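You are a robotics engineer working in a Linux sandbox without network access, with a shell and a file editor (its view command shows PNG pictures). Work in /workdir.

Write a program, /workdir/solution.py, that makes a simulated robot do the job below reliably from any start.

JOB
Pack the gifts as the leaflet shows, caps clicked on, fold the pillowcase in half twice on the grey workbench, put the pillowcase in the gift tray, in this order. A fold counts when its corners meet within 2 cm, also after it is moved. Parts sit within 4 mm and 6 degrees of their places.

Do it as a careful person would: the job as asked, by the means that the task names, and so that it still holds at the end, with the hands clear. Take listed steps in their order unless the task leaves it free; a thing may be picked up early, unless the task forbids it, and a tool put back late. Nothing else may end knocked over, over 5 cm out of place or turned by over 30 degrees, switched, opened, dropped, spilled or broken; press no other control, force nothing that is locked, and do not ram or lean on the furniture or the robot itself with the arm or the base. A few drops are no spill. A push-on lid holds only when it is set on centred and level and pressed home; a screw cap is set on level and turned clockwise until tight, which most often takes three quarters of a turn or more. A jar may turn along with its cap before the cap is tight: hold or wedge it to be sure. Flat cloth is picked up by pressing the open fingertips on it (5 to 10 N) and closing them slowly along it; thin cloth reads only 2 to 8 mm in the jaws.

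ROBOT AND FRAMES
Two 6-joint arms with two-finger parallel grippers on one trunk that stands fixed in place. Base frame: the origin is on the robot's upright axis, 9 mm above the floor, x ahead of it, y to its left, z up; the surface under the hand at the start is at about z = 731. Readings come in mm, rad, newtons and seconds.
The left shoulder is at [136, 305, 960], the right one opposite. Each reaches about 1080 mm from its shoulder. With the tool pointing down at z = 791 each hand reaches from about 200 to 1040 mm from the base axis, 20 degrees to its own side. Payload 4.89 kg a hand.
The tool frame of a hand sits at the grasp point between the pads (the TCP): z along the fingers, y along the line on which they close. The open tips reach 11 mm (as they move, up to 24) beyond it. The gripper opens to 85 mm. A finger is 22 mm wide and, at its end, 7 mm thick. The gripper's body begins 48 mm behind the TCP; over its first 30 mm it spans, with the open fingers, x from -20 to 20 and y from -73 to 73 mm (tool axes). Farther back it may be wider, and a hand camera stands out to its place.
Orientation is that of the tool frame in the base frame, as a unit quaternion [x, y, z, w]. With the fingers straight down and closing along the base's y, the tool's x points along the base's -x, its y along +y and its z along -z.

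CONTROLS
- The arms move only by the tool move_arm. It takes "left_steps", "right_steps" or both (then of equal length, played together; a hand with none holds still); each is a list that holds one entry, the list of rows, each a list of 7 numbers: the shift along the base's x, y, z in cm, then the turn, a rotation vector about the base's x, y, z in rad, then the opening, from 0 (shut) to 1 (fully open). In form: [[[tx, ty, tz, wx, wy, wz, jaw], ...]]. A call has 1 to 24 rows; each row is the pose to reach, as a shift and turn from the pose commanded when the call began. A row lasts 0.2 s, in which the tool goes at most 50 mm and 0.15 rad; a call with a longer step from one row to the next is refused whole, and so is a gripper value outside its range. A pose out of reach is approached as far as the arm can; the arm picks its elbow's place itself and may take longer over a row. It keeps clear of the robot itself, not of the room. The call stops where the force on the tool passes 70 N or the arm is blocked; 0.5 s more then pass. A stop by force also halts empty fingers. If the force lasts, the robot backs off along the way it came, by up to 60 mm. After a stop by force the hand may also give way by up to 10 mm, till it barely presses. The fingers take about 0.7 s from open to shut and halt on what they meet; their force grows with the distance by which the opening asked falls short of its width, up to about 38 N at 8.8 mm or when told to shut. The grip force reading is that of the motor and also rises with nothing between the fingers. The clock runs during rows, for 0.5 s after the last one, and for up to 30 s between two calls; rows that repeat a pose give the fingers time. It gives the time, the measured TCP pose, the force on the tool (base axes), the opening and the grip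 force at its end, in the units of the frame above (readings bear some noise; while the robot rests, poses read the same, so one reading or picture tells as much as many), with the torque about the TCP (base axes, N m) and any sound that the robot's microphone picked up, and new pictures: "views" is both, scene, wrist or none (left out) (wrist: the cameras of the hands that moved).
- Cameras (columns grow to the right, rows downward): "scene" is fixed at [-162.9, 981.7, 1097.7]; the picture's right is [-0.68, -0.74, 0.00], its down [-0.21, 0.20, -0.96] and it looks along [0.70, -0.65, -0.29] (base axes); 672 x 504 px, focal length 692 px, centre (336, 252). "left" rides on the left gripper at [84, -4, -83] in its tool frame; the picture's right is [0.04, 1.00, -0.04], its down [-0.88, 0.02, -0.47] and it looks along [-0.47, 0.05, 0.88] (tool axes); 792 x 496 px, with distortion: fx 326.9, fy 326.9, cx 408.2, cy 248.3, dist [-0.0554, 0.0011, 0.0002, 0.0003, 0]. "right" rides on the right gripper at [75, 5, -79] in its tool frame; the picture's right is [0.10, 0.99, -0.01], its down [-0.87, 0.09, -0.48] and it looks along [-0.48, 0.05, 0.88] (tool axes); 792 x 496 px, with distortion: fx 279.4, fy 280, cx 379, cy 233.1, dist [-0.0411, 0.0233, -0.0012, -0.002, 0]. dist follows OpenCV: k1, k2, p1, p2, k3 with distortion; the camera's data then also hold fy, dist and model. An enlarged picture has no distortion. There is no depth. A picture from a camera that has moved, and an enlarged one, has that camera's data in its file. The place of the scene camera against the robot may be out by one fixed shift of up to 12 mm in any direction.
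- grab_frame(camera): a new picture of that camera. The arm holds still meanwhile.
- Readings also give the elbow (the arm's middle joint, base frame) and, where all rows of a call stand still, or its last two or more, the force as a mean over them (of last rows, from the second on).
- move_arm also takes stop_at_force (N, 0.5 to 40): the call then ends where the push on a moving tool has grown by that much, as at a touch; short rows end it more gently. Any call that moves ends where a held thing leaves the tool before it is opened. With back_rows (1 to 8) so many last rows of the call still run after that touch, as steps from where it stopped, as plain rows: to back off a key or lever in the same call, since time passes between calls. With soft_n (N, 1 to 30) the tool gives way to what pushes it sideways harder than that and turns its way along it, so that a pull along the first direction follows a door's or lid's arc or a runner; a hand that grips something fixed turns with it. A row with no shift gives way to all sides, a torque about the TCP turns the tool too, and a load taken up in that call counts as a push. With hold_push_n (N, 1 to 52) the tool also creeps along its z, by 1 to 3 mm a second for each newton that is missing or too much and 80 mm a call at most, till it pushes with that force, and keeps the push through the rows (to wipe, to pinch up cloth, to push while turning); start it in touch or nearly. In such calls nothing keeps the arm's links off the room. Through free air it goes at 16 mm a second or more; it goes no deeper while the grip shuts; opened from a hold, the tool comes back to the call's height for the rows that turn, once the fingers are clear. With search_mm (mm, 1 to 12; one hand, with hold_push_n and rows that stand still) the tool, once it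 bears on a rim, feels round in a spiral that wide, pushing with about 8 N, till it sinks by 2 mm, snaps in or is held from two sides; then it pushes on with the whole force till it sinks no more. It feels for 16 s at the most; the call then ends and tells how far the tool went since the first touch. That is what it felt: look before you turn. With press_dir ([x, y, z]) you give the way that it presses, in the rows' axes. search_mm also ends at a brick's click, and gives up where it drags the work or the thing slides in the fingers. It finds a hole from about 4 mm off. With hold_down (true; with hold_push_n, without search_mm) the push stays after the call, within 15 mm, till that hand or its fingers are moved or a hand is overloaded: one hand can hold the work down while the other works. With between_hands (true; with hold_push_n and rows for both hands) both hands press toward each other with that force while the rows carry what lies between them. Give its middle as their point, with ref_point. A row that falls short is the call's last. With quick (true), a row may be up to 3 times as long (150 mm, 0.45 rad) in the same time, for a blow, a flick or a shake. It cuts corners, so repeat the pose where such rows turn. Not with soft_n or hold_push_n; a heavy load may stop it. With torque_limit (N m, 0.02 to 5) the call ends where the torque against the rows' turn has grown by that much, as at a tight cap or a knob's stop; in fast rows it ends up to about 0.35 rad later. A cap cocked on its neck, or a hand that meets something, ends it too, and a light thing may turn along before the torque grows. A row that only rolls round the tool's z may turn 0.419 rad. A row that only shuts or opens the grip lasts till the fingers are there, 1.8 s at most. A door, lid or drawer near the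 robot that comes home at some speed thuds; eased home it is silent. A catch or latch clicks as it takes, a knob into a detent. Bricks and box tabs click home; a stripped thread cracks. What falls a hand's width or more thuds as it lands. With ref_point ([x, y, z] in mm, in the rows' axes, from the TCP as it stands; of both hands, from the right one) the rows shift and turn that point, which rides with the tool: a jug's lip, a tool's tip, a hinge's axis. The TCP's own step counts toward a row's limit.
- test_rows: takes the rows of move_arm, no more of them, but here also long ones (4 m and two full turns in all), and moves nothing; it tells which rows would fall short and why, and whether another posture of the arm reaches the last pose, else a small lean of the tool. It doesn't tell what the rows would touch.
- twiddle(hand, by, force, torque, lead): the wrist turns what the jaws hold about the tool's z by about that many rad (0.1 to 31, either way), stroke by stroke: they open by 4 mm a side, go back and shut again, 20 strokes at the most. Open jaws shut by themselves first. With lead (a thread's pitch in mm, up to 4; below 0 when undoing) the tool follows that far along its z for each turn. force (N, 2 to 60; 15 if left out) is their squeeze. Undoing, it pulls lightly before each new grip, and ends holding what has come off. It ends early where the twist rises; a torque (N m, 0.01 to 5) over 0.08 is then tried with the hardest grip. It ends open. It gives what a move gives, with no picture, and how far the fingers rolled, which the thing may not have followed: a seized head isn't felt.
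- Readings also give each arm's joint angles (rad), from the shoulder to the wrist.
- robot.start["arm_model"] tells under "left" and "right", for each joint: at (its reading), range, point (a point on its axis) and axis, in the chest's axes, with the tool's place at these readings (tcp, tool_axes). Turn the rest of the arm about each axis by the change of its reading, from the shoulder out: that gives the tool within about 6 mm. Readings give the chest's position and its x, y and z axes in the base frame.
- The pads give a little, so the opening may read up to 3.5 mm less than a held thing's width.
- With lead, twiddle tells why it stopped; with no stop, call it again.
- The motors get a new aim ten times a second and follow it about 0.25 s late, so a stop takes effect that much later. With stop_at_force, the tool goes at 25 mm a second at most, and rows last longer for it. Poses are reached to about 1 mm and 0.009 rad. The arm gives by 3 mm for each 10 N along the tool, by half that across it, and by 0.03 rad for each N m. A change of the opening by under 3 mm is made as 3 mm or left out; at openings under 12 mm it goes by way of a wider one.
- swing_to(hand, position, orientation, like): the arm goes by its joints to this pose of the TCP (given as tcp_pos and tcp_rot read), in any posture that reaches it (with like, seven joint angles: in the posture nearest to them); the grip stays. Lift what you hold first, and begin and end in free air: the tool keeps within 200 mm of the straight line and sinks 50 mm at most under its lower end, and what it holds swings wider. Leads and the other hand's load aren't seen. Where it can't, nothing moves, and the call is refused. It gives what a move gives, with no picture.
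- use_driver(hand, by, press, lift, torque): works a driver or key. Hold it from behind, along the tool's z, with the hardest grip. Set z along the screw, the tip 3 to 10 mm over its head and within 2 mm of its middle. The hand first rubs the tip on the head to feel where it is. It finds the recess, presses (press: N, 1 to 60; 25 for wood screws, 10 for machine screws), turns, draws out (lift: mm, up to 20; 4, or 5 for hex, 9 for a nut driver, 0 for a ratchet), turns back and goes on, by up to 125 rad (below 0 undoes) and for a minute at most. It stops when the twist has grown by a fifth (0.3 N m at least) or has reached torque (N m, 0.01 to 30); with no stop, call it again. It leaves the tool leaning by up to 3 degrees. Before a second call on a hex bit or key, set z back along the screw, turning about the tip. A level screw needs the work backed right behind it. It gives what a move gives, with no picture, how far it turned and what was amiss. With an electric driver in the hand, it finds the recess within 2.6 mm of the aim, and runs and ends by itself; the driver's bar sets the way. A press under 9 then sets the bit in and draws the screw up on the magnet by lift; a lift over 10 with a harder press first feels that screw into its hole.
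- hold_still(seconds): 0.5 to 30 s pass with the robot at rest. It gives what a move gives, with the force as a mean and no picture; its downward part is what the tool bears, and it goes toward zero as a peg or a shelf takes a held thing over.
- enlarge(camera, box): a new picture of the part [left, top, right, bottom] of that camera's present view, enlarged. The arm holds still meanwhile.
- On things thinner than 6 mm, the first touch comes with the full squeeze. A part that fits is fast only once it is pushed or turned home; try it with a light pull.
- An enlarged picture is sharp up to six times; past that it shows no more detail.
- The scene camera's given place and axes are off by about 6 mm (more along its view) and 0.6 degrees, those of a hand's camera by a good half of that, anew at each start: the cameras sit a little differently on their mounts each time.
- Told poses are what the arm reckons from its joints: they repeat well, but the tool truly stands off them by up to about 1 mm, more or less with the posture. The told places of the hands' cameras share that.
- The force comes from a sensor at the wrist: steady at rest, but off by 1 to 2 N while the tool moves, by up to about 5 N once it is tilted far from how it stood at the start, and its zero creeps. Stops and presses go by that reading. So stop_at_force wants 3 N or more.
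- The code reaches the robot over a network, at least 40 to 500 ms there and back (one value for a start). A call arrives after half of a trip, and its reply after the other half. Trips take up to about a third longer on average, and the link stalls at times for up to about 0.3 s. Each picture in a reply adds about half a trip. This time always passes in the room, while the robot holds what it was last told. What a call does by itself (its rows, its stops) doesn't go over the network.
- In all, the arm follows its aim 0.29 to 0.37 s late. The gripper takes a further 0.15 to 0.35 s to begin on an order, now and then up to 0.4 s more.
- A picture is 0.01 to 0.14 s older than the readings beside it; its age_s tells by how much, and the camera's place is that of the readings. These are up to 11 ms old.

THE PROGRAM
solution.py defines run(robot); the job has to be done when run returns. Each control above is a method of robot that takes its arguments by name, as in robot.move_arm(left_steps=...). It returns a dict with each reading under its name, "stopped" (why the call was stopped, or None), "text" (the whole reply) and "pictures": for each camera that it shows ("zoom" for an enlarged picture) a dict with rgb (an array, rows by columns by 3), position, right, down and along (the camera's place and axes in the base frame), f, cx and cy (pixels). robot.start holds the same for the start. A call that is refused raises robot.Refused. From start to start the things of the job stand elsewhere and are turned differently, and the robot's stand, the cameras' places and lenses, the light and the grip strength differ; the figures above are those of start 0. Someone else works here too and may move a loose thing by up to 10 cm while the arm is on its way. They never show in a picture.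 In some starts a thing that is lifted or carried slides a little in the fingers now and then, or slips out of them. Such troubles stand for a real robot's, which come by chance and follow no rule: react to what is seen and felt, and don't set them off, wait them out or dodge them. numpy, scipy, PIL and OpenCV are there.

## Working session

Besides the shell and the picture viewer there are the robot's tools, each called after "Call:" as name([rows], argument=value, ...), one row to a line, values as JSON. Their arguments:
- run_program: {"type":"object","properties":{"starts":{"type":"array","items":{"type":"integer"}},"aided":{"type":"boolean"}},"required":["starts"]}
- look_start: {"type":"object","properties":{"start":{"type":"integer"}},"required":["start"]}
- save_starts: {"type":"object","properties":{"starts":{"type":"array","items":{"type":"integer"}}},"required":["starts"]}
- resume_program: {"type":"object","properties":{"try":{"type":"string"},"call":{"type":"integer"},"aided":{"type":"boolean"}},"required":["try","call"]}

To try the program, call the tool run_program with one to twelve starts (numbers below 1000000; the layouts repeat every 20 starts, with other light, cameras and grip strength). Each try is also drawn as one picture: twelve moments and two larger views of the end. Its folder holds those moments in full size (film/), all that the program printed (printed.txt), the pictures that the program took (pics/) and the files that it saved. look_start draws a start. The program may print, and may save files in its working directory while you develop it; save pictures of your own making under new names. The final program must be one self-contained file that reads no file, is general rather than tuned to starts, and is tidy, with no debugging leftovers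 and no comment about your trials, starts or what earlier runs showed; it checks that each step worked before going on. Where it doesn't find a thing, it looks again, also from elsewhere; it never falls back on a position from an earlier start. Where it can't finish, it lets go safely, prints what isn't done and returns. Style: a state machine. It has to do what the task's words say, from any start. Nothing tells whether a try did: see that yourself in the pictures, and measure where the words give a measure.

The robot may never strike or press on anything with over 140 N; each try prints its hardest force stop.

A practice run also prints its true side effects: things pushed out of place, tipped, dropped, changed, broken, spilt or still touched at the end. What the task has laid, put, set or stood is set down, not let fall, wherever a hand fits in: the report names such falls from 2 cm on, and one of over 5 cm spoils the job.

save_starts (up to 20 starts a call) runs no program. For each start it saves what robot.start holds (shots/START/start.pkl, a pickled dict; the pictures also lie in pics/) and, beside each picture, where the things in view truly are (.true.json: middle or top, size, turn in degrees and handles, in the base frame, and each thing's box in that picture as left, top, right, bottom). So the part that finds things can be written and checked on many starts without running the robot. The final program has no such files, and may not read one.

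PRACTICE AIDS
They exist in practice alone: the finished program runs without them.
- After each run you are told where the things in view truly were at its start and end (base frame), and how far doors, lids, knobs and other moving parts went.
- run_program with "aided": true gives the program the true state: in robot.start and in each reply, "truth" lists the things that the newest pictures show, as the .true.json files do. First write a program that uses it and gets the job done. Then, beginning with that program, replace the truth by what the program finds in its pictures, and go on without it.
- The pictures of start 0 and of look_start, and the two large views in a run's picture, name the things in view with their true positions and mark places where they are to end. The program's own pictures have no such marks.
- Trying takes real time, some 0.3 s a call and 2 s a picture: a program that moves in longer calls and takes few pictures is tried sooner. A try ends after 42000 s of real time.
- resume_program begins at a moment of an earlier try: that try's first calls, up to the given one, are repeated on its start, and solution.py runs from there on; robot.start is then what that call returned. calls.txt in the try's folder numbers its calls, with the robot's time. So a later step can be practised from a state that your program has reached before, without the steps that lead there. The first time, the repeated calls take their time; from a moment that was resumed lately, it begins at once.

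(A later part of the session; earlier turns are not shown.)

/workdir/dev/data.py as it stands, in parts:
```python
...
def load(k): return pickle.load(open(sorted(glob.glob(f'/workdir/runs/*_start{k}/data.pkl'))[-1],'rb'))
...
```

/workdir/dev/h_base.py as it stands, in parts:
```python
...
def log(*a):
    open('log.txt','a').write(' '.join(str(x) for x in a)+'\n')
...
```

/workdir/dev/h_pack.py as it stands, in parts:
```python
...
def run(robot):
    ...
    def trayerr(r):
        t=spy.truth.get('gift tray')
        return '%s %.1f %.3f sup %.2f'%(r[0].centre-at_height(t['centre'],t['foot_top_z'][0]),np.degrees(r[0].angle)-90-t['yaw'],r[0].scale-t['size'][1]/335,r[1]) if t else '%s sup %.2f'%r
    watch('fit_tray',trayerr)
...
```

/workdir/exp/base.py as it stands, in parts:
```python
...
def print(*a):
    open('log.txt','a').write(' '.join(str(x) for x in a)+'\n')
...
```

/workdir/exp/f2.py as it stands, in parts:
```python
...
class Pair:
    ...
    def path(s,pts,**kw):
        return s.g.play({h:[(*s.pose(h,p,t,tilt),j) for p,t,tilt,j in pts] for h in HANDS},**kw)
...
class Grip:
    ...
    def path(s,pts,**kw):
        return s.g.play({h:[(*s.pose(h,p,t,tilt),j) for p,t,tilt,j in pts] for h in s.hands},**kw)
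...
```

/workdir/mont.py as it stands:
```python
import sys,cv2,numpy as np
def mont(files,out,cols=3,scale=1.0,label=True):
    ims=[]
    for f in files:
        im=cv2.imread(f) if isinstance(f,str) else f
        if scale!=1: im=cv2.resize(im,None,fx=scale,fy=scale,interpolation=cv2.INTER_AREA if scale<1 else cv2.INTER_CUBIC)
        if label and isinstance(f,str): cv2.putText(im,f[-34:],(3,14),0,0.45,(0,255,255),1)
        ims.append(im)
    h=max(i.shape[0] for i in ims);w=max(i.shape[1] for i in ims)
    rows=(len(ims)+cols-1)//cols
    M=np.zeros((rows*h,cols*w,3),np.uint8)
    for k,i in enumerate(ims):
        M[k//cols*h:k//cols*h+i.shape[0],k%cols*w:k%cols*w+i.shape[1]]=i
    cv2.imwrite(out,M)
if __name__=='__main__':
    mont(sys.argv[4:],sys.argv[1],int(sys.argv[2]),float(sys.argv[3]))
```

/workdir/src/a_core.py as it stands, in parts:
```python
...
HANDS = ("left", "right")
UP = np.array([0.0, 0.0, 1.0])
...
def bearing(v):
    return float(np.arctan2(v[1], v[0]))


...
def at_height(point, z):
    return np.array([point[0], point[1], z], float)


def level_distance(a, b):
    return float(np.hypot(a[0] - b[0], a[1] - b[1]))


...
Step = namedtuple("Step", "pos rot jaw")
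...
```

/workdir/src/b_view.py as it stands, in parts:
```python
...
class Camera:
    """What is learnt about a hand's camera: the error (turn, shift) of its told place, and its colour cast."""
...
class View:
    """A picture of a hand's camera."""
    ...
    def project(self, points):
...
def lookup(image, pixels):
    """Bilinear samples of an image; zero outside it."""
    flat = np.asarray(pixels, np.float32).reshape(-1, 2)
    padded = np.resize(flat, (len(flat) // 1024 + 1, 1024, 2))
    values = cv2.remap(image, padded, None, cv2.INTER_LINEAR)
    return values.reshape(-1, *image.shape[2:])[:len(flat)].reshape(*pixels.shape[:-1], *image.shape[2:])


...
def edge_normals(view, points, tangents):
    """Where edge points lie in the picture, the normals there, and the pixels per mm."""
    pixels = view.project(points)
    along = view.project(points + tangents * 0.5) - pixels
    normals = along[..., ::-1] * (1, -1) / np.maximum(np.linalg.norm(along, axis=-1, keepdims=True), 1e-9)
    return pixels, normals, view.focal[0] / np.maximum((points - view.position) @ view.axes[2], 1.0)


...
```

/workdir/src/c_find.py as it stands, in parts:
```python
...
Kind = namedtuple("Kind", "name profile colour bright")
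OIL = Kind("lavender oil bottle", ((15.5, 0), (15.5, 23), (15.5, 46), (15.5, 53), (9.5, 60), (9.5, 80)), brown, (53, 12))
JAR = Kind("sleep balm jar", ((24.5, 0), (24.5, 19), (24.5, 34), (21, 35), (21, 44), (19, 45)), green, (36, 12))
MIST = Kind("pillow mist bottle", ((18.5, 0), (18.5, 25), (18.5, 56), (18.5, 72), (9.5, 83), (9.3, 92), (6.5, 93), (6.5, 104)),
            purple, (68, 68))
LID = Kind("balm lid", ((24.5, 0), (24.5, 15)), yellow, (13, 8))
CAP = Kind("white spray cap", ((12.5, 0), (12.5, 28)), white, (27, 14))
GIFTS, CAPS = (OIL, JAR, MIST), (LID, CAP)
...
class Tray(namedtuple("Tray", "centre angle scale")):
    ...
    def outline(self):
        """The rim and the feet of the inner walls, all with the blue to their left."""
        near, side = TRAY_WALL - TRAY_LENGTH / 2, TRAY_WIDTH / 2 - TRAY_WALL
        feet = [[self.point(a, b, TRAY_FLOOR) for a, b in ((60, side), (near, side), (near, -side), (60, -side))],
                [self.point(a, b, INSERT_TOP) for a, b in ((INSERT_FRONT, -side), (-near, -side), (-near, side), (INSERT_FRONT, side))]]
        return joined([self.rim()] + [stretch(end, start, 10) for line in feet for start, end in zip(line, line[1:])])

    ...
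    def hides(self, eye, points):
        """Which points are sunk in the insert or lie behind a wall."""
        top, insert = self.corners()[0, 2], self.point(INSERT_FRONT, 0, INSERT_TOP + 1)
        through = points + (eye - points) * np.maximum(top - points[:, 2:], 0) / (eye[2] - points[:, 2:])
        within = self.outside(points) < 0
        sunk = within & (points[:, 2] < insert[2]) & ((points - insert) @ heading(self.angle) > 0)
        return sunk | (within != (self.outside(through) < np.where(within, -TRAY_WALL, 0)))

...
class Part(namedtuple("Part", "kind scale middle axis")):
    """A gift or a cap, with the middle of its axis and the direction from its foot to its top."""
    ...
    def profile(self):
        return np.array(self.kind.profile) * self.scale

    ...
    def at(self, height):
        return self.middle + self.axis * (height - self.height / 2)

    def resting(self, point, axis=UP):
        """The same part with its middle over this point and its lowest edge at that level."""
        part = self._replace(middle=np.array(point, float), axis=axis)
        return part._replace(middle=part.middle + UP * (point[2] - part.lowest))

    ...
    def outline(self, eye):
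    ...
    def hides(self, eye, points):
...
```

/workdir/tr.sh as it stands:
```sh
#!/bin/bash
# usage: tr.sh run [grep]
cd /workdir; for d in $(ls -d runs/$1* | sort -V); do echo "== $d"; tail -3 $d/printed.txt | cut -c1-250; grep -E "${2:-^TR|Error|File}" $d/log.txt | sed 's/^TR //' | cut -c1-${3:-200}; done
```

```bash
cd /workdir; ./tr.sh 029 | sed 's/lavender //;s/ bottle//;s/sleep balm //;s/pillow //;s/white spray //;s/balm //' | awk '/^[A-Z=]/{printf "\n"} {printf "%s", $0}' | sed 's/  */ /g' | cut -c1-420
```

```text
== runs/029_start2000
SURVEY None n 0 fit_tray [ 0.2 0.4 -0.5] -0.5 0.003 sup 0.57 0.1s fit_tray [0.6 0.6 0.4] -0.5 -0.005 sup 0.57 0.0s spot_part mist e[-0.1 -0.5 -0.6] tilt 0/0 sc 0.60 2.3s spot_part jar e[0.3 0.4 0.4] tilt 1/0 sc 0.54 1.5s spot_part oil e[ 0.9 -0.1 -0.1] tilt 1/0 sc 0.65 3.4s spot_part lid e[ 0.3 -0.5 -1.1] tilt 180/0 sc 0.75 2.3s spot_part cap e[ 0.4 -0.4 -1.3] tilt 1/0 sc 0.74 2.3s
FIND_TRAY None n 26 fit_tray [0.4 0.5 0.4] -0.5 -0.005 sup 0.63 0.0s
CHOOSE_PART None n 30
FIND_PART oil n 30 spot_part oil e[ 0.7 0.2 -0.8] tilt 0/0 sc 0.75 0.7s
TAKE_PART oil n 40 confirm_part oil e[ 0.5 -0.1 -0.8] tilt 0/0 sc 0.78 0.0s plan 10.8 left [554. -40. 771.2]
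SET_DOWN oil n 46
TAKE_PART oil n 51 confirm_part oil e[0.6 0.3 0.2] tilt 0/0 sc 0.74 0.0s plan 10.8 right [ 891.8 -208.2 775.4]
SEAT_PART oil n 58 fit_held oil e[ 1. 0.1 -1.2] tilt 1/0 sc 0.48 0.0s
CHECK_PART oil n 65 fit_tray [0.9 0.4 0.4] -0.5 -0.005 sup 0.69 0.0s check oil e[ 0.5 0.1 -0.1] tilt 0/0 off [-0.8 0.5 -0.5] sup 0.79 0
CHOOSE_PART oil n 71
FIND_PART jar n 71 spot_part jar e[0.4 0.4 0.4] tilt 0/0 sc 0.79 0.7s
TAKE_PART jar n 81 confirm_part jar e[0.3 0.1 0.4] tilt 0/0 sc 0.83 0.0s plan 9.3 left [554. -40. 753.8]
SET_DOWN jar n 87
TAKE_PART jar n 91 confirm_part jar e[1.2 1. 0.8] tilt 0/0 sc 0.81 0.0s
TROUBLE what was held slipped out of the fingers
CHOOSE_PART jar n 99
FIND_PART jar n 99 spot_part jar e[-0. 0.9 1.4] tilt 1/0 sc 0.78 0.7s
TAKE_PART jar n 108 confirm_part jar e[0.1 0.3 1.4] tilt 0/0 sc 0.83 0.0s plan 9.2 right [ 875.8 -139.3 758. ]
SEAT_PART jar n 114 fit_held jar e[ 0.4 -0.2 -1.4] tilt 0/0 sc 0.74 0.0s
CHECK_PART jar n 121 fit_tray [0.4 0.9 0.4] -0.5 -0.005 sup 0.74 0.0s check jar e[-0.3 -0.3 0.3] tilt 3/0 off [-0.5 -0.6 -0.6] sup 0.80 0
CHOOSE_PART jar n 127
FIND_PART mist n 127 spot_part mist e[-0.3 -0. -0.6] tilt 0/0 sc 0.78 0.9s
TAKE_PART mist n 137 confirm_part mist e[-0.1 -0.5 -0.6] tilt 0/0 sc 0.85 0.0s plan 13.0 left [554. -40. 783.1]
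SET_DOWN mist n 143
TAKE_PART mist n 148 confirm_part mist e[0.1 0.7 0.1] tilt 0/0 sc 0.83 0.0s plan 13.0 right [858.6 -69.8 787.3]
SEAT_PART mist n 155 fit_held mist e[ 0.2 0.4 -1.7] tilt 1/0 sc 0.72 0.1s
CHECK_PART mist n 162 fit_tray [0.3 1. 0.4] -0.6 -0.005 sup 0.71 0.0s check mist e[ 0.6 0. -0.7] tilt 1/0 off [-0.1 -0.1 -1. ] sup 0.82 0
CHOOSE_PART mist n 168
FIND_PART lid n 168 spot_part lid e[ 0.4 -0.3 -0.7] tilt 180/0 sc 0.94 0.4s
TAKE_PART lid n 178 confirm_part lid e[ 0.5 -0.3 -0.7] tilt 0/0 sc 0.98 0.0s plan 7.6 left [554. -40. 738.9]
SET_DOWN lid n 184
TAKE_PART lid n 188 confirm_part lid e[ 1. 0.7 -0.1] tilt 0/0 sc 0.96 0.0s plan 7.6 right [ 875.2 -138.9 778.8]
SEAT_PART lid n 196 confirm_part jar e[ 0.4 -0.2 1. ] tilt 0/0 sc 0.86 0.0s fit_held lid e[ 0.1 -1. -0.3] tilt 0/0 sc 0.93 0.0s
PRESS_CAP lid n 204
CHECK_PART lid n 209 fit_tray [0.6 0.7 0.4] -0.6 -0.005 sup 0.75 0.0s check lid e[ 0.3 0.1 -0.3] tilt 0/0 off [ 0.8 0.2 -0.2] sup 0.93 1
CHOOSE_PART lid n 215
FIND_PART cap n 215 spot_part cap e[ 0.1 0. -0.8] tilt 0/0 sc 0.91 0.8s
TAKE_PART cap n 225 confirm_part cap e[ 0. -0.3 -0.8] tilt 0/0 sc 0.96 0.0s plan 7.2 left [554. -40. 745.3]
SET_DOWN cap n 231
TAKE_PART cap n 236 confirm_part cap e[0.1 0.3 0.3] tilt 0/0 sc 0.94 0.0s plan 7.2 right [859. -70.2 832.1]
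SEAT_PART cap n 243 confirm_part mist e[0.3 0.1 0.3] tilt 0/0 sc 0.82 0.0s fit_held cap e[ 0.2 -0.2 -1.3] tilt 0/0 sc 0.74 0.0s
PRESS_CAP cap n 251
CHECK_PART cap n 256 fit_tray [0.8 1.1 0.4] -0.5 -0.005 sup 0.68 0.0s check cap e[ 0.5 0.7 -0.9] tilt 0/0 off [ 0.3 0.4 -1.9] sup 0.98 2
CHOOSE_PART cap n 262
FIND_CLOTH None n 262
== runs/029_start2016
SURVEY None n 0 fit_tray [ 0.3 -1.3 2.9] 0.1 -0.007 sup 0.58 0.1s fit_tray [ 0.5 -1.5 4.4] 0.1 -0.010 sup 0.58 0.0s spot_part mist e[ 0.8 -0.6 -0.6] tilt 0/0 sc 0.55 3.8s spot_part jar e[ 1. -1. 0.5] tilt 1/0 sc 0.50 1.8s spot_part oil e[ 0.7 -0.9 -0.3] tilt 89/90 sc 0.53 3.4s spot_part lid e[ 0.3 -1.2 -1.4] tilt 1/0 sc 0.64 2.4s spot_part cap e[ 1.2 -0.7 -0.5] tilt 91/90 sc 0.50 2.4s
FIND_TRAY None n 26 fit_tray [-4.1 -1. 4.4] 0.2 -0.010 sup 0.65 0.0s
CHOOSE_PART None n 30
FIND_PART oil n 30 spot_part oil e[0.8 0. 0.7] tilt 90/90 sc 0.74 1.0s
TAKE_PART oil n 40 confirm_part oil e[1.1 0.5 0.7] tilt 91/90 sc 0.79 0.0s plan 9.5 left [730. 176. 768.1]
SET_DOWN oil n 46
TAKE_PART oil n 50 confirm_part oil e[1.5 1.4 4.1] tilt 90/90 sc 0.64 0.0s plan 10.4 left [ 506. -200. 791.4]
SET_DOWN oil n 56
TAKE_PART oil n 60 confirm_part oil e[-0. -0.1 4.4] tilt 0/0 sc 0.75 0.0s plan 10.4 right [ 626.4 -455.2 795.4]
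SEAT_PART oil n 67 fit_held oil e[0.4 0.1 0.4] tilt 1/0 sc 0.49 0.0s
CHECK_PART oil n 74 fit_tray [ 0.5 -1.7 4.4] 0.3 -0.010 sup 0.60 0.0s check oil e[-0.2 -0.6 2.6] tilt 0/0 off [-0.3 -0.8 -1.8] sup 0.80 0
CHOOSE_PART oil n 80
FIND_PART jar n 80 spot_part jar e[-2.4 -0.6 6. ] tilt 12/0 sc 0.53 0.7s
TAKE_PART jar n 90 confirm_part jar e[ 2.7 -2.9 5.9] tilt 12/0 sc 0.65 0.0s plan 9.9 left [ 490. -192. 774.7]
SET_DOWN jar n 96
TAKE_PART jar n 101 confirm_part jar e[ 0. -0.1 3.7] tilt 0/0 sc 0.82 0.0s plan 9.9 right [ 642.6 -389. 778.7]
SEAT_PART jar n 108
TROUBLE what was held slipped out of the fingers
CHOOSE_PART jar n 109
FIND_PART jar n 109 spot_part jar e[ 1. -2.2 1.2] tilt 4/0 sc 0.62 0.7s
TAKE_PART jar n 118 confirm_part jar e[-0.3 0.7 1.2] tilt 4/0 sc 0.79 0.0s plan 9.1 right [ 642.6 -389. 778.7]
SEAT_PART jar n 124 fit_held jar e[ 0.9 -0.6 1.1] tilt 1/4 sc 0.69 0.0s
CHECK_PART jar n 131 fit_tray [ 0.3 -1.5 4.4] 0.2 -0.010 sup 0.62 0.0s check jar e[-0.8 -1.2 2.8] tilt 4/0 off [-0.1 -0.1 -1.9] sup 0.84 0
CHOOSE_PART jar n 137
FIND_PART mist n 137 spot_part mist e[ 0.4 -0.2 0.7] tilt 0/0 sc 0.74 1.2s
TAKE_PART mist n 147 confirm_part mist e[ 1. -0.5 0.7] tilt 0/0 sc 0.85 0.0s plan 10.0 right [ 653.9 -322.2 806.8]
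SEAT_PART mist n 154
TROUBLE what was held slipped out of the fingers
CHOOSE_PART mist n 155
FIND_PART mist n 155 spot_part mist e[ 0.1 -0.5 0.8] tilt 0/0 sc 0.77 1.2s
TAKE_PART mist n 165 confirm_part mist e[ 0.9 -0.8 0.8] tilt 0/0 sc 0.84 0.0s plan 10.0 right [ 653.9 -322.2 806.8]
SEAT_PART mist n 172 fit_held mist e[ 1.2 -1.4 -0.9] tilt 1/0 sc 0.79 0.0s
CHECK_PART mist n 179 fit_tray [ 0.9 -1.6 4.4] 0.2 -0.010 sup 0.64 0.1s check mist e[-0.3 -0.9 1.7] tilt 0/0 off [ 0.2 2.3 -2. ] sup 0.82 0
CHOOSE_PART mist n 185
FIND_PART lid n 185 spot_part lid e[ 0.1 -0.4 0.3] tilt 0/0 sc 0.87 0.8s
TAKE_PART lid n 195 confirm_part lid e[-0.3 -0.2 0.3] tilt 0/0 sc 0.97 0.0s
TROUBLE the lid is not squarely in the jaws
CHOOSE_PART lid n 202
FIND_PART lid n 202 spot_part lid e[0.3 0.5 0.7] tilt 1/0 sc 0.45 0.9s
TAKE_PART lid n 212 confirm_part lid e[0.5 0.3 0.7] tilt 0/0 sc 0.98 0.0s plan 7.5 left [ 490. -192. 760.5]
SET_DOWN lid n 218
TAKE_PART lid n 222 confirm_part lid e[ 0.6 -0.1 3.5] tilt 0/0 sc 0.88 0.0s plan 7.5 right [ 642.9 -388.9 798.7]
SEAT_PART lid n 229 confirm_part jar e[0.6 0.2 4.7] tilt 0/0 sc 0.88 0.0s fit_held lid e[0.3 0.1 0.9] tilt 0/1 sc 0.93 0.0s
PRESS_CAP lid n 237
CHECK_PART lid n 241 fit_tray [ 0.4 -1.6 4.4] 0.2 -0.010 sup 0.62 0.0s check lid e[-0.6 -0.5 2.2] tilt 0/0 off [ 1.9 0.6 -1.5] sup 0.95 1
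CHOOSE_PART lid n 247
FIND_PART cap n 247 spot_part cap e[0.5 0.1 1.7] tilt 90/90 sc 0.65 0.7s
TAKE_PART cap n 257 confirm_part cap e[ 0.5 -1.7 1.7] tilt 90/90 sc 0.88 0.0s plan 7.2 left [ 474. -184. 766.7]
SET_DOWN cap n 264
TAKE_PART cap n 268 confirm_part cap e[-0.7 -0.8 4.7] tilt 0/0 sc 0.93 0.0s plan 7.2 right [ 654. -322.3 849.6]
SEAT_PART cap n 275 confirm_part mist e[-0.1 -0.4 3.8] tilt 0/0 sc 0.88 0.0s fit_held cap e[ 0.4 -0.2 0.8] tilt 0/0 sc 0.75 0.0s
PRESS_CAP cap n 283
CHECK_PART cap n 287 fit_tray [ 1.1 -1.5 4.4] 0.2 -0.010 sup 0.64 0.0s check cap e[ 0.2 -0.6 2.1] tilt 1/0 off [ 0.6 2.4 -2.5] sup 0.97 2
CHOOSE_PART cap n 293
FIND_CLOTH None n 293
```

```bash
cd /workdir && grep -E "^  \[(19[5-9]|20[0-3]|23[0-9]|24[01]|27[6-9]|28[0-7])\]" runs/029_start2016/log.txt | cut -c1-200; cat > dev/pk.py <<'E'
import pickle,glob,numpy as np,cv2,sys
sys.path.insert(0,'/workdir')
from mont import mont
np.set_printoptions(precision=1, suppress=True, linewidth=170)
for _f in sorted(glob.glob('/workdir/src/[a-z]_*.py')): exec(compile(open(_f).read(),_f,'exec'))
KINDS={k.name:k for k in GIFTS+CAPS}
def loadrun(pat,sel=lambda x:True):
    d=pickle.load(open(sorted(glob.glob(f'/workdir/runs/{pat}/pack.pkl'))[-1],'rb')); cams={h:Camera() for h in HANDS}; V=[]
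    for h,(m,c) in d['cams'].items(): cams[h].mount,cams[h].cast=m,c
    for x in d['D']:
        if sel(x):
            p=dict(x['pic']); p['rgb']=cv2.imdecode(p['jpg'],1)
            v=View(p,Step(x['tcp'],Rotation.from_quat(x['rot']),x['jaw']),cams[x['hand']]); v.x=x; V.append(v)
    return d,V
def draw(v,pts,img=None,col=(0,255,0)):
    img=v.rgb[...,::-1].copy() if img is None else img
    for q in v.project(pts): cv2.circle(img,tuple((q*16).astype(int)),24,col,-1,cv2.LINE_AA,4)
    return img
def sheet(imgs,cols,scale,out='v/a.jpg'):
    h,w=max(i.shape[0] for i in imgs),max(i.shape[1] for i in imgs); rows=-(-len(imgs)//cols); S=np.zeros((rows*h,cols*w,3),np.uint8)
    for k,i in enumerate(imgs): S[k//cols*h:k//cols*h+i.shape[0],k%cols*w:k%cols*w+i.shape[1]]=i
    cv2.imwrite('/workdir/'+out,cv2.resize(S,None,fx=scale,fy=scale,interpolation=cv2.INTER_AREA),[1,90])
E
cat > /tmp/t.py <<'E'
exec(open('/workdir/dev/pk.py').read())
d,V=loadrun('029_start2016',lambda x:x['zoom'] and x['tag']=='FIND_PART' and (x['kind']==CAP.name or x['kind']==JAR.name and x['n']<95))
d,W=loadrun('029_start2000',lambda x:x['zoom'] and x['tag']=='FIND_PART' and (x['kind']==JAR.name and x['n']<95))
I=[]
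for v in V+W:
    t=v.x['truth'][v.x['kind']]; s=v.x['truth']['gift tray']['size'][1]/335
    p=Part(KINDS[v.x['kind']],s,np.array(t['centre']),UP); P=p.outline(v.position)[0]; P=P[~p.hides(v.position,P)]
    i=draw(v,P if t['tilt']<5 else P[:0]); h,w=i.shape[:2]; I.append(i[h//6:-h//6,w//4:-w//4])
print(v.rgb.shape); sheet(I,3,0.9)
E
python3 /tmp/t.py
```

```text
  [196] t=410.6 real=370  l:[578.0, 330.3, 849.1] F[-1.1, -0.4, -1.1] T[0.06, -0.14, 0.01] o69.1 g0.0  
  [198] t=411.9 real=372  l:[578.1, 330.3, 849.3] F[-0.8, -0.3, -1.1] T[0.04, -0.1, 0.01] o69.1 g0.0  
  [199] t=415.5 real=374 {'stop_at_force': 5} l:[578.0, 330.4, 787.6] F[-0.1, -0.7, 0.0] T[0.06, 0.0, -0.01] o69.1 g0.0 row 13 (left hand): the force on the tool changed by as much as was asked; the  
  [200] t=416.5 real=375  l:[577.8, 330.5, 788.6] F[0.0, -0.1, -0.7] T[0.01, 0.02, -0.01] o69.1 g0.0  
  [201] t=418.5 real=377  l:[577.8, 330.5, 788.7] F[-0.6, -0.5, -0.6] T[0.05, -0.06, -0.01] o0.0 g20.6  
  [202] t=420.3 real=378  l:[577.8, 330.5, 788.7] F[-0.3, -0.5, -0.7] T[0.05, -0.01, 0.0] o69.1 g0.2  
  [203] t=425.9 real=381  l:[570.6, 408.6, 954.4] F[-0.1, 0.1, -1.8] T[-0.11, 0.01, 0.0] o85.3 g0.0  
  [230] t=479.0 real=430  r:[677.9, -369.2, 906.3] F[-1.0, -0.1, -0.5] T[-0.01, -0.16, 0.0] o46.7 g25.7  
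  [233] t=482.3 real=434  r:[643.2, -388.1, 834.9] F[-0.9, 0.3, -0.3] T[-0.05, -0.14, 0.01] o46.7 g26.6  
  [234] t=485.5 real=438 {'stop_at_force': 5} r:[644.0, -388.3, 816.8] F[-0.6, 0.2, 0.5] T[-0.05, -0.11, 0.01] o46.7 g26.9 row 12 (right hand): the force on the tool changed by as much as was asked; t
  [235] t=487.3 real=440 {'hold_push_n': 12} r:[644.3, -388.1, 816.6] F[-0.7, -0.2, 10.6] T[-0.04, -0.12, 0.01] o46.7 g26.6  
  [236] t=489.1 real=442  r:[644.3, -388.1, 816.7] F[-0.8, 0.4, -0.1] T[-0.07, -0.12, 0.01] o54.8 g0.0  
  [237] t=490.5 real=443  r:[642.8, -388.2, 875.9] F[-0.7, 0.2, -1.0] T[-0.05, -0.12, -0.01] o54.8 g0.1  
  [238] t=492.3 real=444  r:[645.0, -388.1, 853.8] F[-0.7, 0.3, -0.2] T[-0.05, -0.1, 0.01] o0.0 g20.4  
  [239] t=495.2 real=446 {'stop_at_force': 5} r:[645.0, -388.3, 827.8] F[-0.7, -0.3, 1.0] T[0.04, -0.09, 0.0] o0.0 g17.2 row 12 (right hand): the force on the tool changed by as much as was asked; the
  [240] t=497.3 real=449 {'hold_push_n': 25} r:[645.5, -388.2, 826.1] F[-6.5, 0.6, 25.9] T[-0.05, 0.1, 0.0] o0.0 g16.6  {'heard': 'snap'}
  [241] t=498.9 real=451  r:[644.9, -387.8, 895.2] F[-0.7, 0.7, -1.1] T[-0.11, -0.11, -0.03] o0.0 g20.4  
  [276] t=570.8 real=513  r:[694.0, -322.1, 908.8] F[-1.3, 0.7, -0.7] T[-0.12, -0.18, -0.01] o24.0 g26.5  
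  [279] t=573.8 real=517  r:[654.5, -319.5, 894.9] F[-1.0, 0.4, -0.2] T[-0.06, -0.15, 0.01] o24.0 g26.9  
  [280] t=577.9 real=521 {'stop_at_force': 5} r:[655.0, -319.2, 864.2] F[-1.0, 0.6, 0.7] T[-0.09, -0.1, 0.01] o24.0 g26.8 row 17 (right hand): the force on the tool changed by as much as was asked; th
  [281] t=579.7 real=524 {'hold_push_n': 12} r:[655.0, -319.3, 863.9] F[-1.7, 0.8, 11.2] T[-0.06, -0.08, 0.01] o24.0 g26.5  
  [282] t=582.1 real=527  r:[654.9, -319.3, 864.1] F[-0.4, 0.6, 0.1] T[-0.09, -0.08, 0.01] o32.1 g0.2  
  [283] t=583.5 real=528  r:[654.5, -319.3, 923.8] F[-0.6, 0.1, -0.8] T[-0.02, -0.11, -0.02] o32.1 g0.0  
  [284] t=585.3 real=529  r:[655.3, -318.9, 909.7] F[-1.2, 0.3, -0.7] T[-0.06, -0.18, 0.01] o0.0 g21.5  
  [285] t=588.2 real=531 {'stop_at_force': 5} r:[655.4, -318.6, 883.4] F[-0.9, 0.0, 0.8] T[-0.01, -0.1, 0.0] o0.0 g16.6 row 11 (right hand): the force on the tool changed by as much as was asked; the 
  [286] t=590.2 real=534 {'hold_push_n': 25} r:[656.4, -318.7, 881.7] F[-4.0, 0.5, 24.1] T[-0.04, 0.02, 0.0] o0.0 g17.1  {'heard': 'snap'}
  [287] t=591.7 real=535  r:[655.4, -319.4, 950.4] F[-0.8, 0.5, -0.6] T[-0.08, -0.11, -0.03] o0.0 g21.6  
(498, 792, 3)
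```

View /workdir/v/a.jpg

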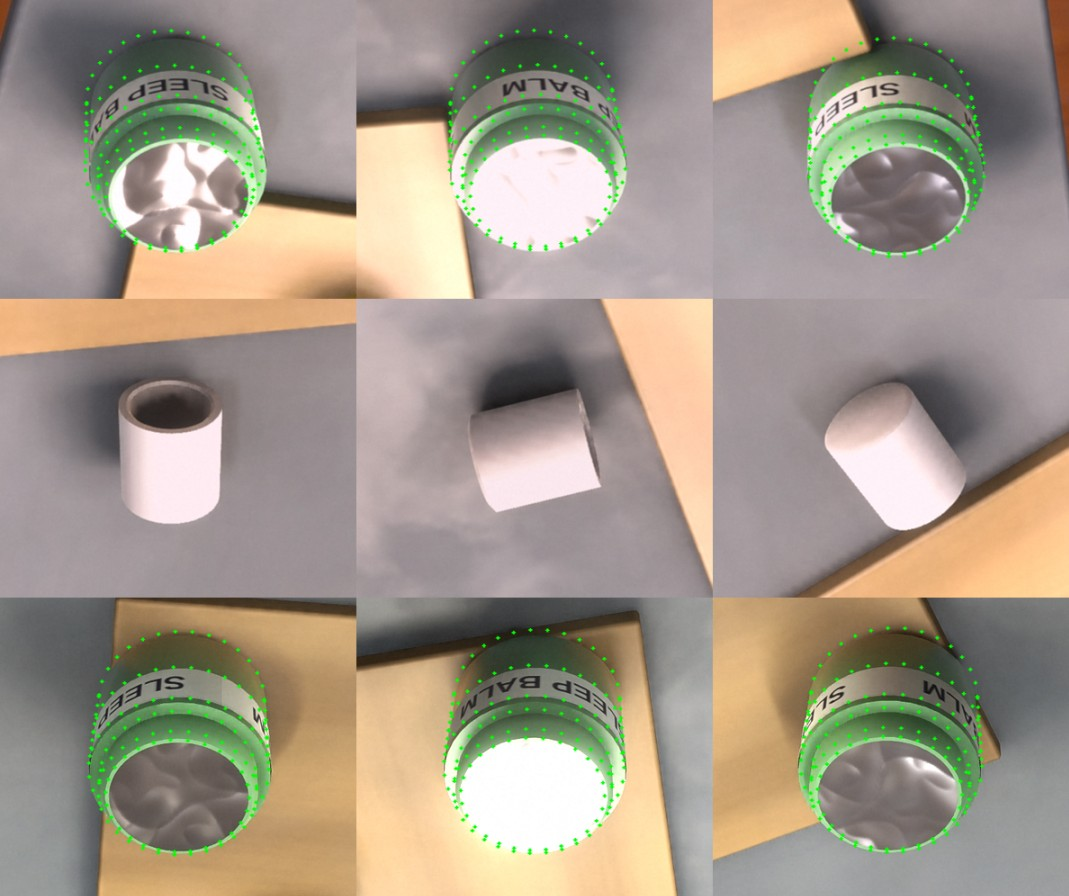

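```bash
cd /workdir && cat > /tmp/t.py <<'E'
exec(open('/workdir/dev/pk.py').read())
d,V=loadrun('029_start2000',lambda x:x['zoom'] and x['tag'] in('FIND_PART','TAKE_PART'))
d,W=loadrun('029_start2016',lambda x:x['zoom'] and x['tag'] in('FIND_PART','TAKE_PART'))
for dd in (V,W): print({k[:8]:dd[0].x['truth'][k]['size'] for k in KINDS},dd[0].x['truth']['gift tray']['size'])
I=[]
for kind in GIFTS+CAPS:
    R=np.arange(4,27,0.25); H=np.arange(-3,kind.profile[-1][1]+4,0.25); A=np.zeros((len(H),len(R))); n=0
    for v in V+W:
        t=v.x['truth'][kind.name]
        if v.x['kind']!=kind.name or t['tilt']>1: continue
        s=v.x['truth']['gift tray']['size'][1]/335
        p=Part(kind,s,np.array(t['centre']),UP); p=p.resting(at_height(p.middle,t['foot_top_z'][0])); 
        if level_distance(p.middle,v.x['parts'][kind.name][0])>4: continue
        p=p._replace(middle=at_height(v.x['parts'][kind.name][0],p.middle[2])) if v.x['tag']=='TAKE_PART' and kind is not JAR else p
        a=bearing(v.position-p.middle)+np.linspace(-1.7,1.7,30); o=np.c_[np.cos(a),np.sin(a),0*a]; tg=np.c_[-np.sin(a),np.cos(a),0*a]
        P=p.at(0)+H[:,None,None,None]*s*UP+R[None,:,None,None]*s*o
        px,nm,_=edge_normals(v,P,np.broadcast_to(tg,P.shape))
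        g=np.linalg.norm(lookup(v.smooth,px+nm)-lookup(v.smooth,px-nm),axis=-1)
        A+=np.log(g+2).mean(-1); n+=1
    A/=n; pk=np.argwhere((A==ndimage.maximum_filter(A,9))); pk=pk[np.argsort(-A[tuple(pk.T)])][:12]
    print(kind.name,n,[(R[j].item(),H[i].item(),round(A[i,j].item(),1)) for i,j in pk])
    im=cv2.applyColorMap(np.uint8(255*(A-A.min())/np.ptp(A)),cv2.COLORMAP_INFERNO); im=cv2.resize(im,None,fx=2,fy=2)
    cv2.polylines(im,[np.int32([((r-4)*8,(h+3)*8) for r,h in kind.profile])],False,(0,255,0),1); I.append(im[::-1])
sheet(I,5,1)
I=[]
for v in V+W:
    if v.x['kind'] in (OIL.name,MIST.name,LID.name) and v.x['tag']=='FIND_PART': I.append(v.rgb[40:-40,200:-200,::-1])
sheet(I[0:9:3]+I[9:12]+I[13:14]+I[18:19],4,0.85,'v/b.jpg')
E
python3 /tmp/t.py
```

```text
{'lavender': [31.0, 31.0, 80.0], 'sleep ba': [49.0, 49.0, 45.0], 'pillow m': [37.0, 37.0, 104.0], 'balm lid': [49.0, 49.0, 16.0], 'white sp': [25.0, 25.0, 28.0]} [223.0, 335.0, 40.0]
{'lavender': [30.0, 30.0, 77.0], 'sleep ba': [47.0, 47.0, 43.0], 'pillow m': [35.0, 35.0, 100.0], 'balm lid': [47.0, 47.0, 15.0], 'white sp': [24.0, 24.0, 27.0]} [213.0, 322.0, 38.0]
lavender oil bottle 5 [(16.0, 46.5, 3.6), (16.25, 25.25, 3.5), (9.25, 59.75, 3.2), (15.5, 36.25, 3.1), (8.75, 81.25, 3.1), (15.5, 40.25, 3.0), (4.0, 4.25, 2.9), (6.0, 7.75, 2.8), (10.5, 28.0, 2.7), (8.5, 25.25, 2.7), (15.25, 1.75, 2.7), (6.0, 21.0, 2.6)]
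sleep balm jar 11 [(19.0, 44.75, 3.5), (19.0, 46.5, 3.5), (24.25, 36.0, 3.4), (24.25, 33.75, 3.2), (24.5, 20.0, 3.1), (24.75, 26.5, 3.0), (22.25, 30.25, 2.8), (20.75, 30.25, 2.8), (22.75, 22.75, 2.8), (20.75, 36.0, 2.7), (21.5, 14.75, 2.7), (22.5, 21.5, 2.7)]
pillow mist bottle 13 [(18.5, 57.0, 3.5), (19.0, 27.25, 3.4), (6.5, 90.0, 3.4), (18.75, 45.5, 3.1), (9.25, 81.75, 3.0), (18.75, 49.75, 3.0), (19.0, 48.0, 3.0), (18.75, 42.5, 2.9), (18.5, 2.5, 2.9), (6.0, 104.75, 2.8), (5.25, 3.5, 2.8), (19.0, 35.0, 2.8)]
balm lid 11 [(24.5, 15.5, 3.0), (24.5, 0.5, 2.6), (19.5, 0.75, 1.8), (18.25, -3.0, 1.8), (8.25, 16.5, 1.3), (12.75, 18.5, 1.3), (14.75, 14.0, 1.3), (13.0, 13.75, 1.3), (8.0, 18.25, 1.3), (14.5, 10.5, 1.3), (11.25, 18.75, 1.3), (7.75, 14.0, 1.3)]
white spray cap 6 [(12.5, 26.75, 3.5), (10.75, 24.25, 2.7), (12.75, 0.5, 2.7), (12.75, 5.0, 2.1), (4.0, 14.5, 2.0), (12.75, 8.25, 2.0), (12.75, 13.25, 2.0), (12.75, 12.0, 2.0), (12.75, 14.75, 1.9), (12.75, 18.75, 1.9), (12.75, 20.25, 1.9), (5.5, 11.25, 1.9)]
```

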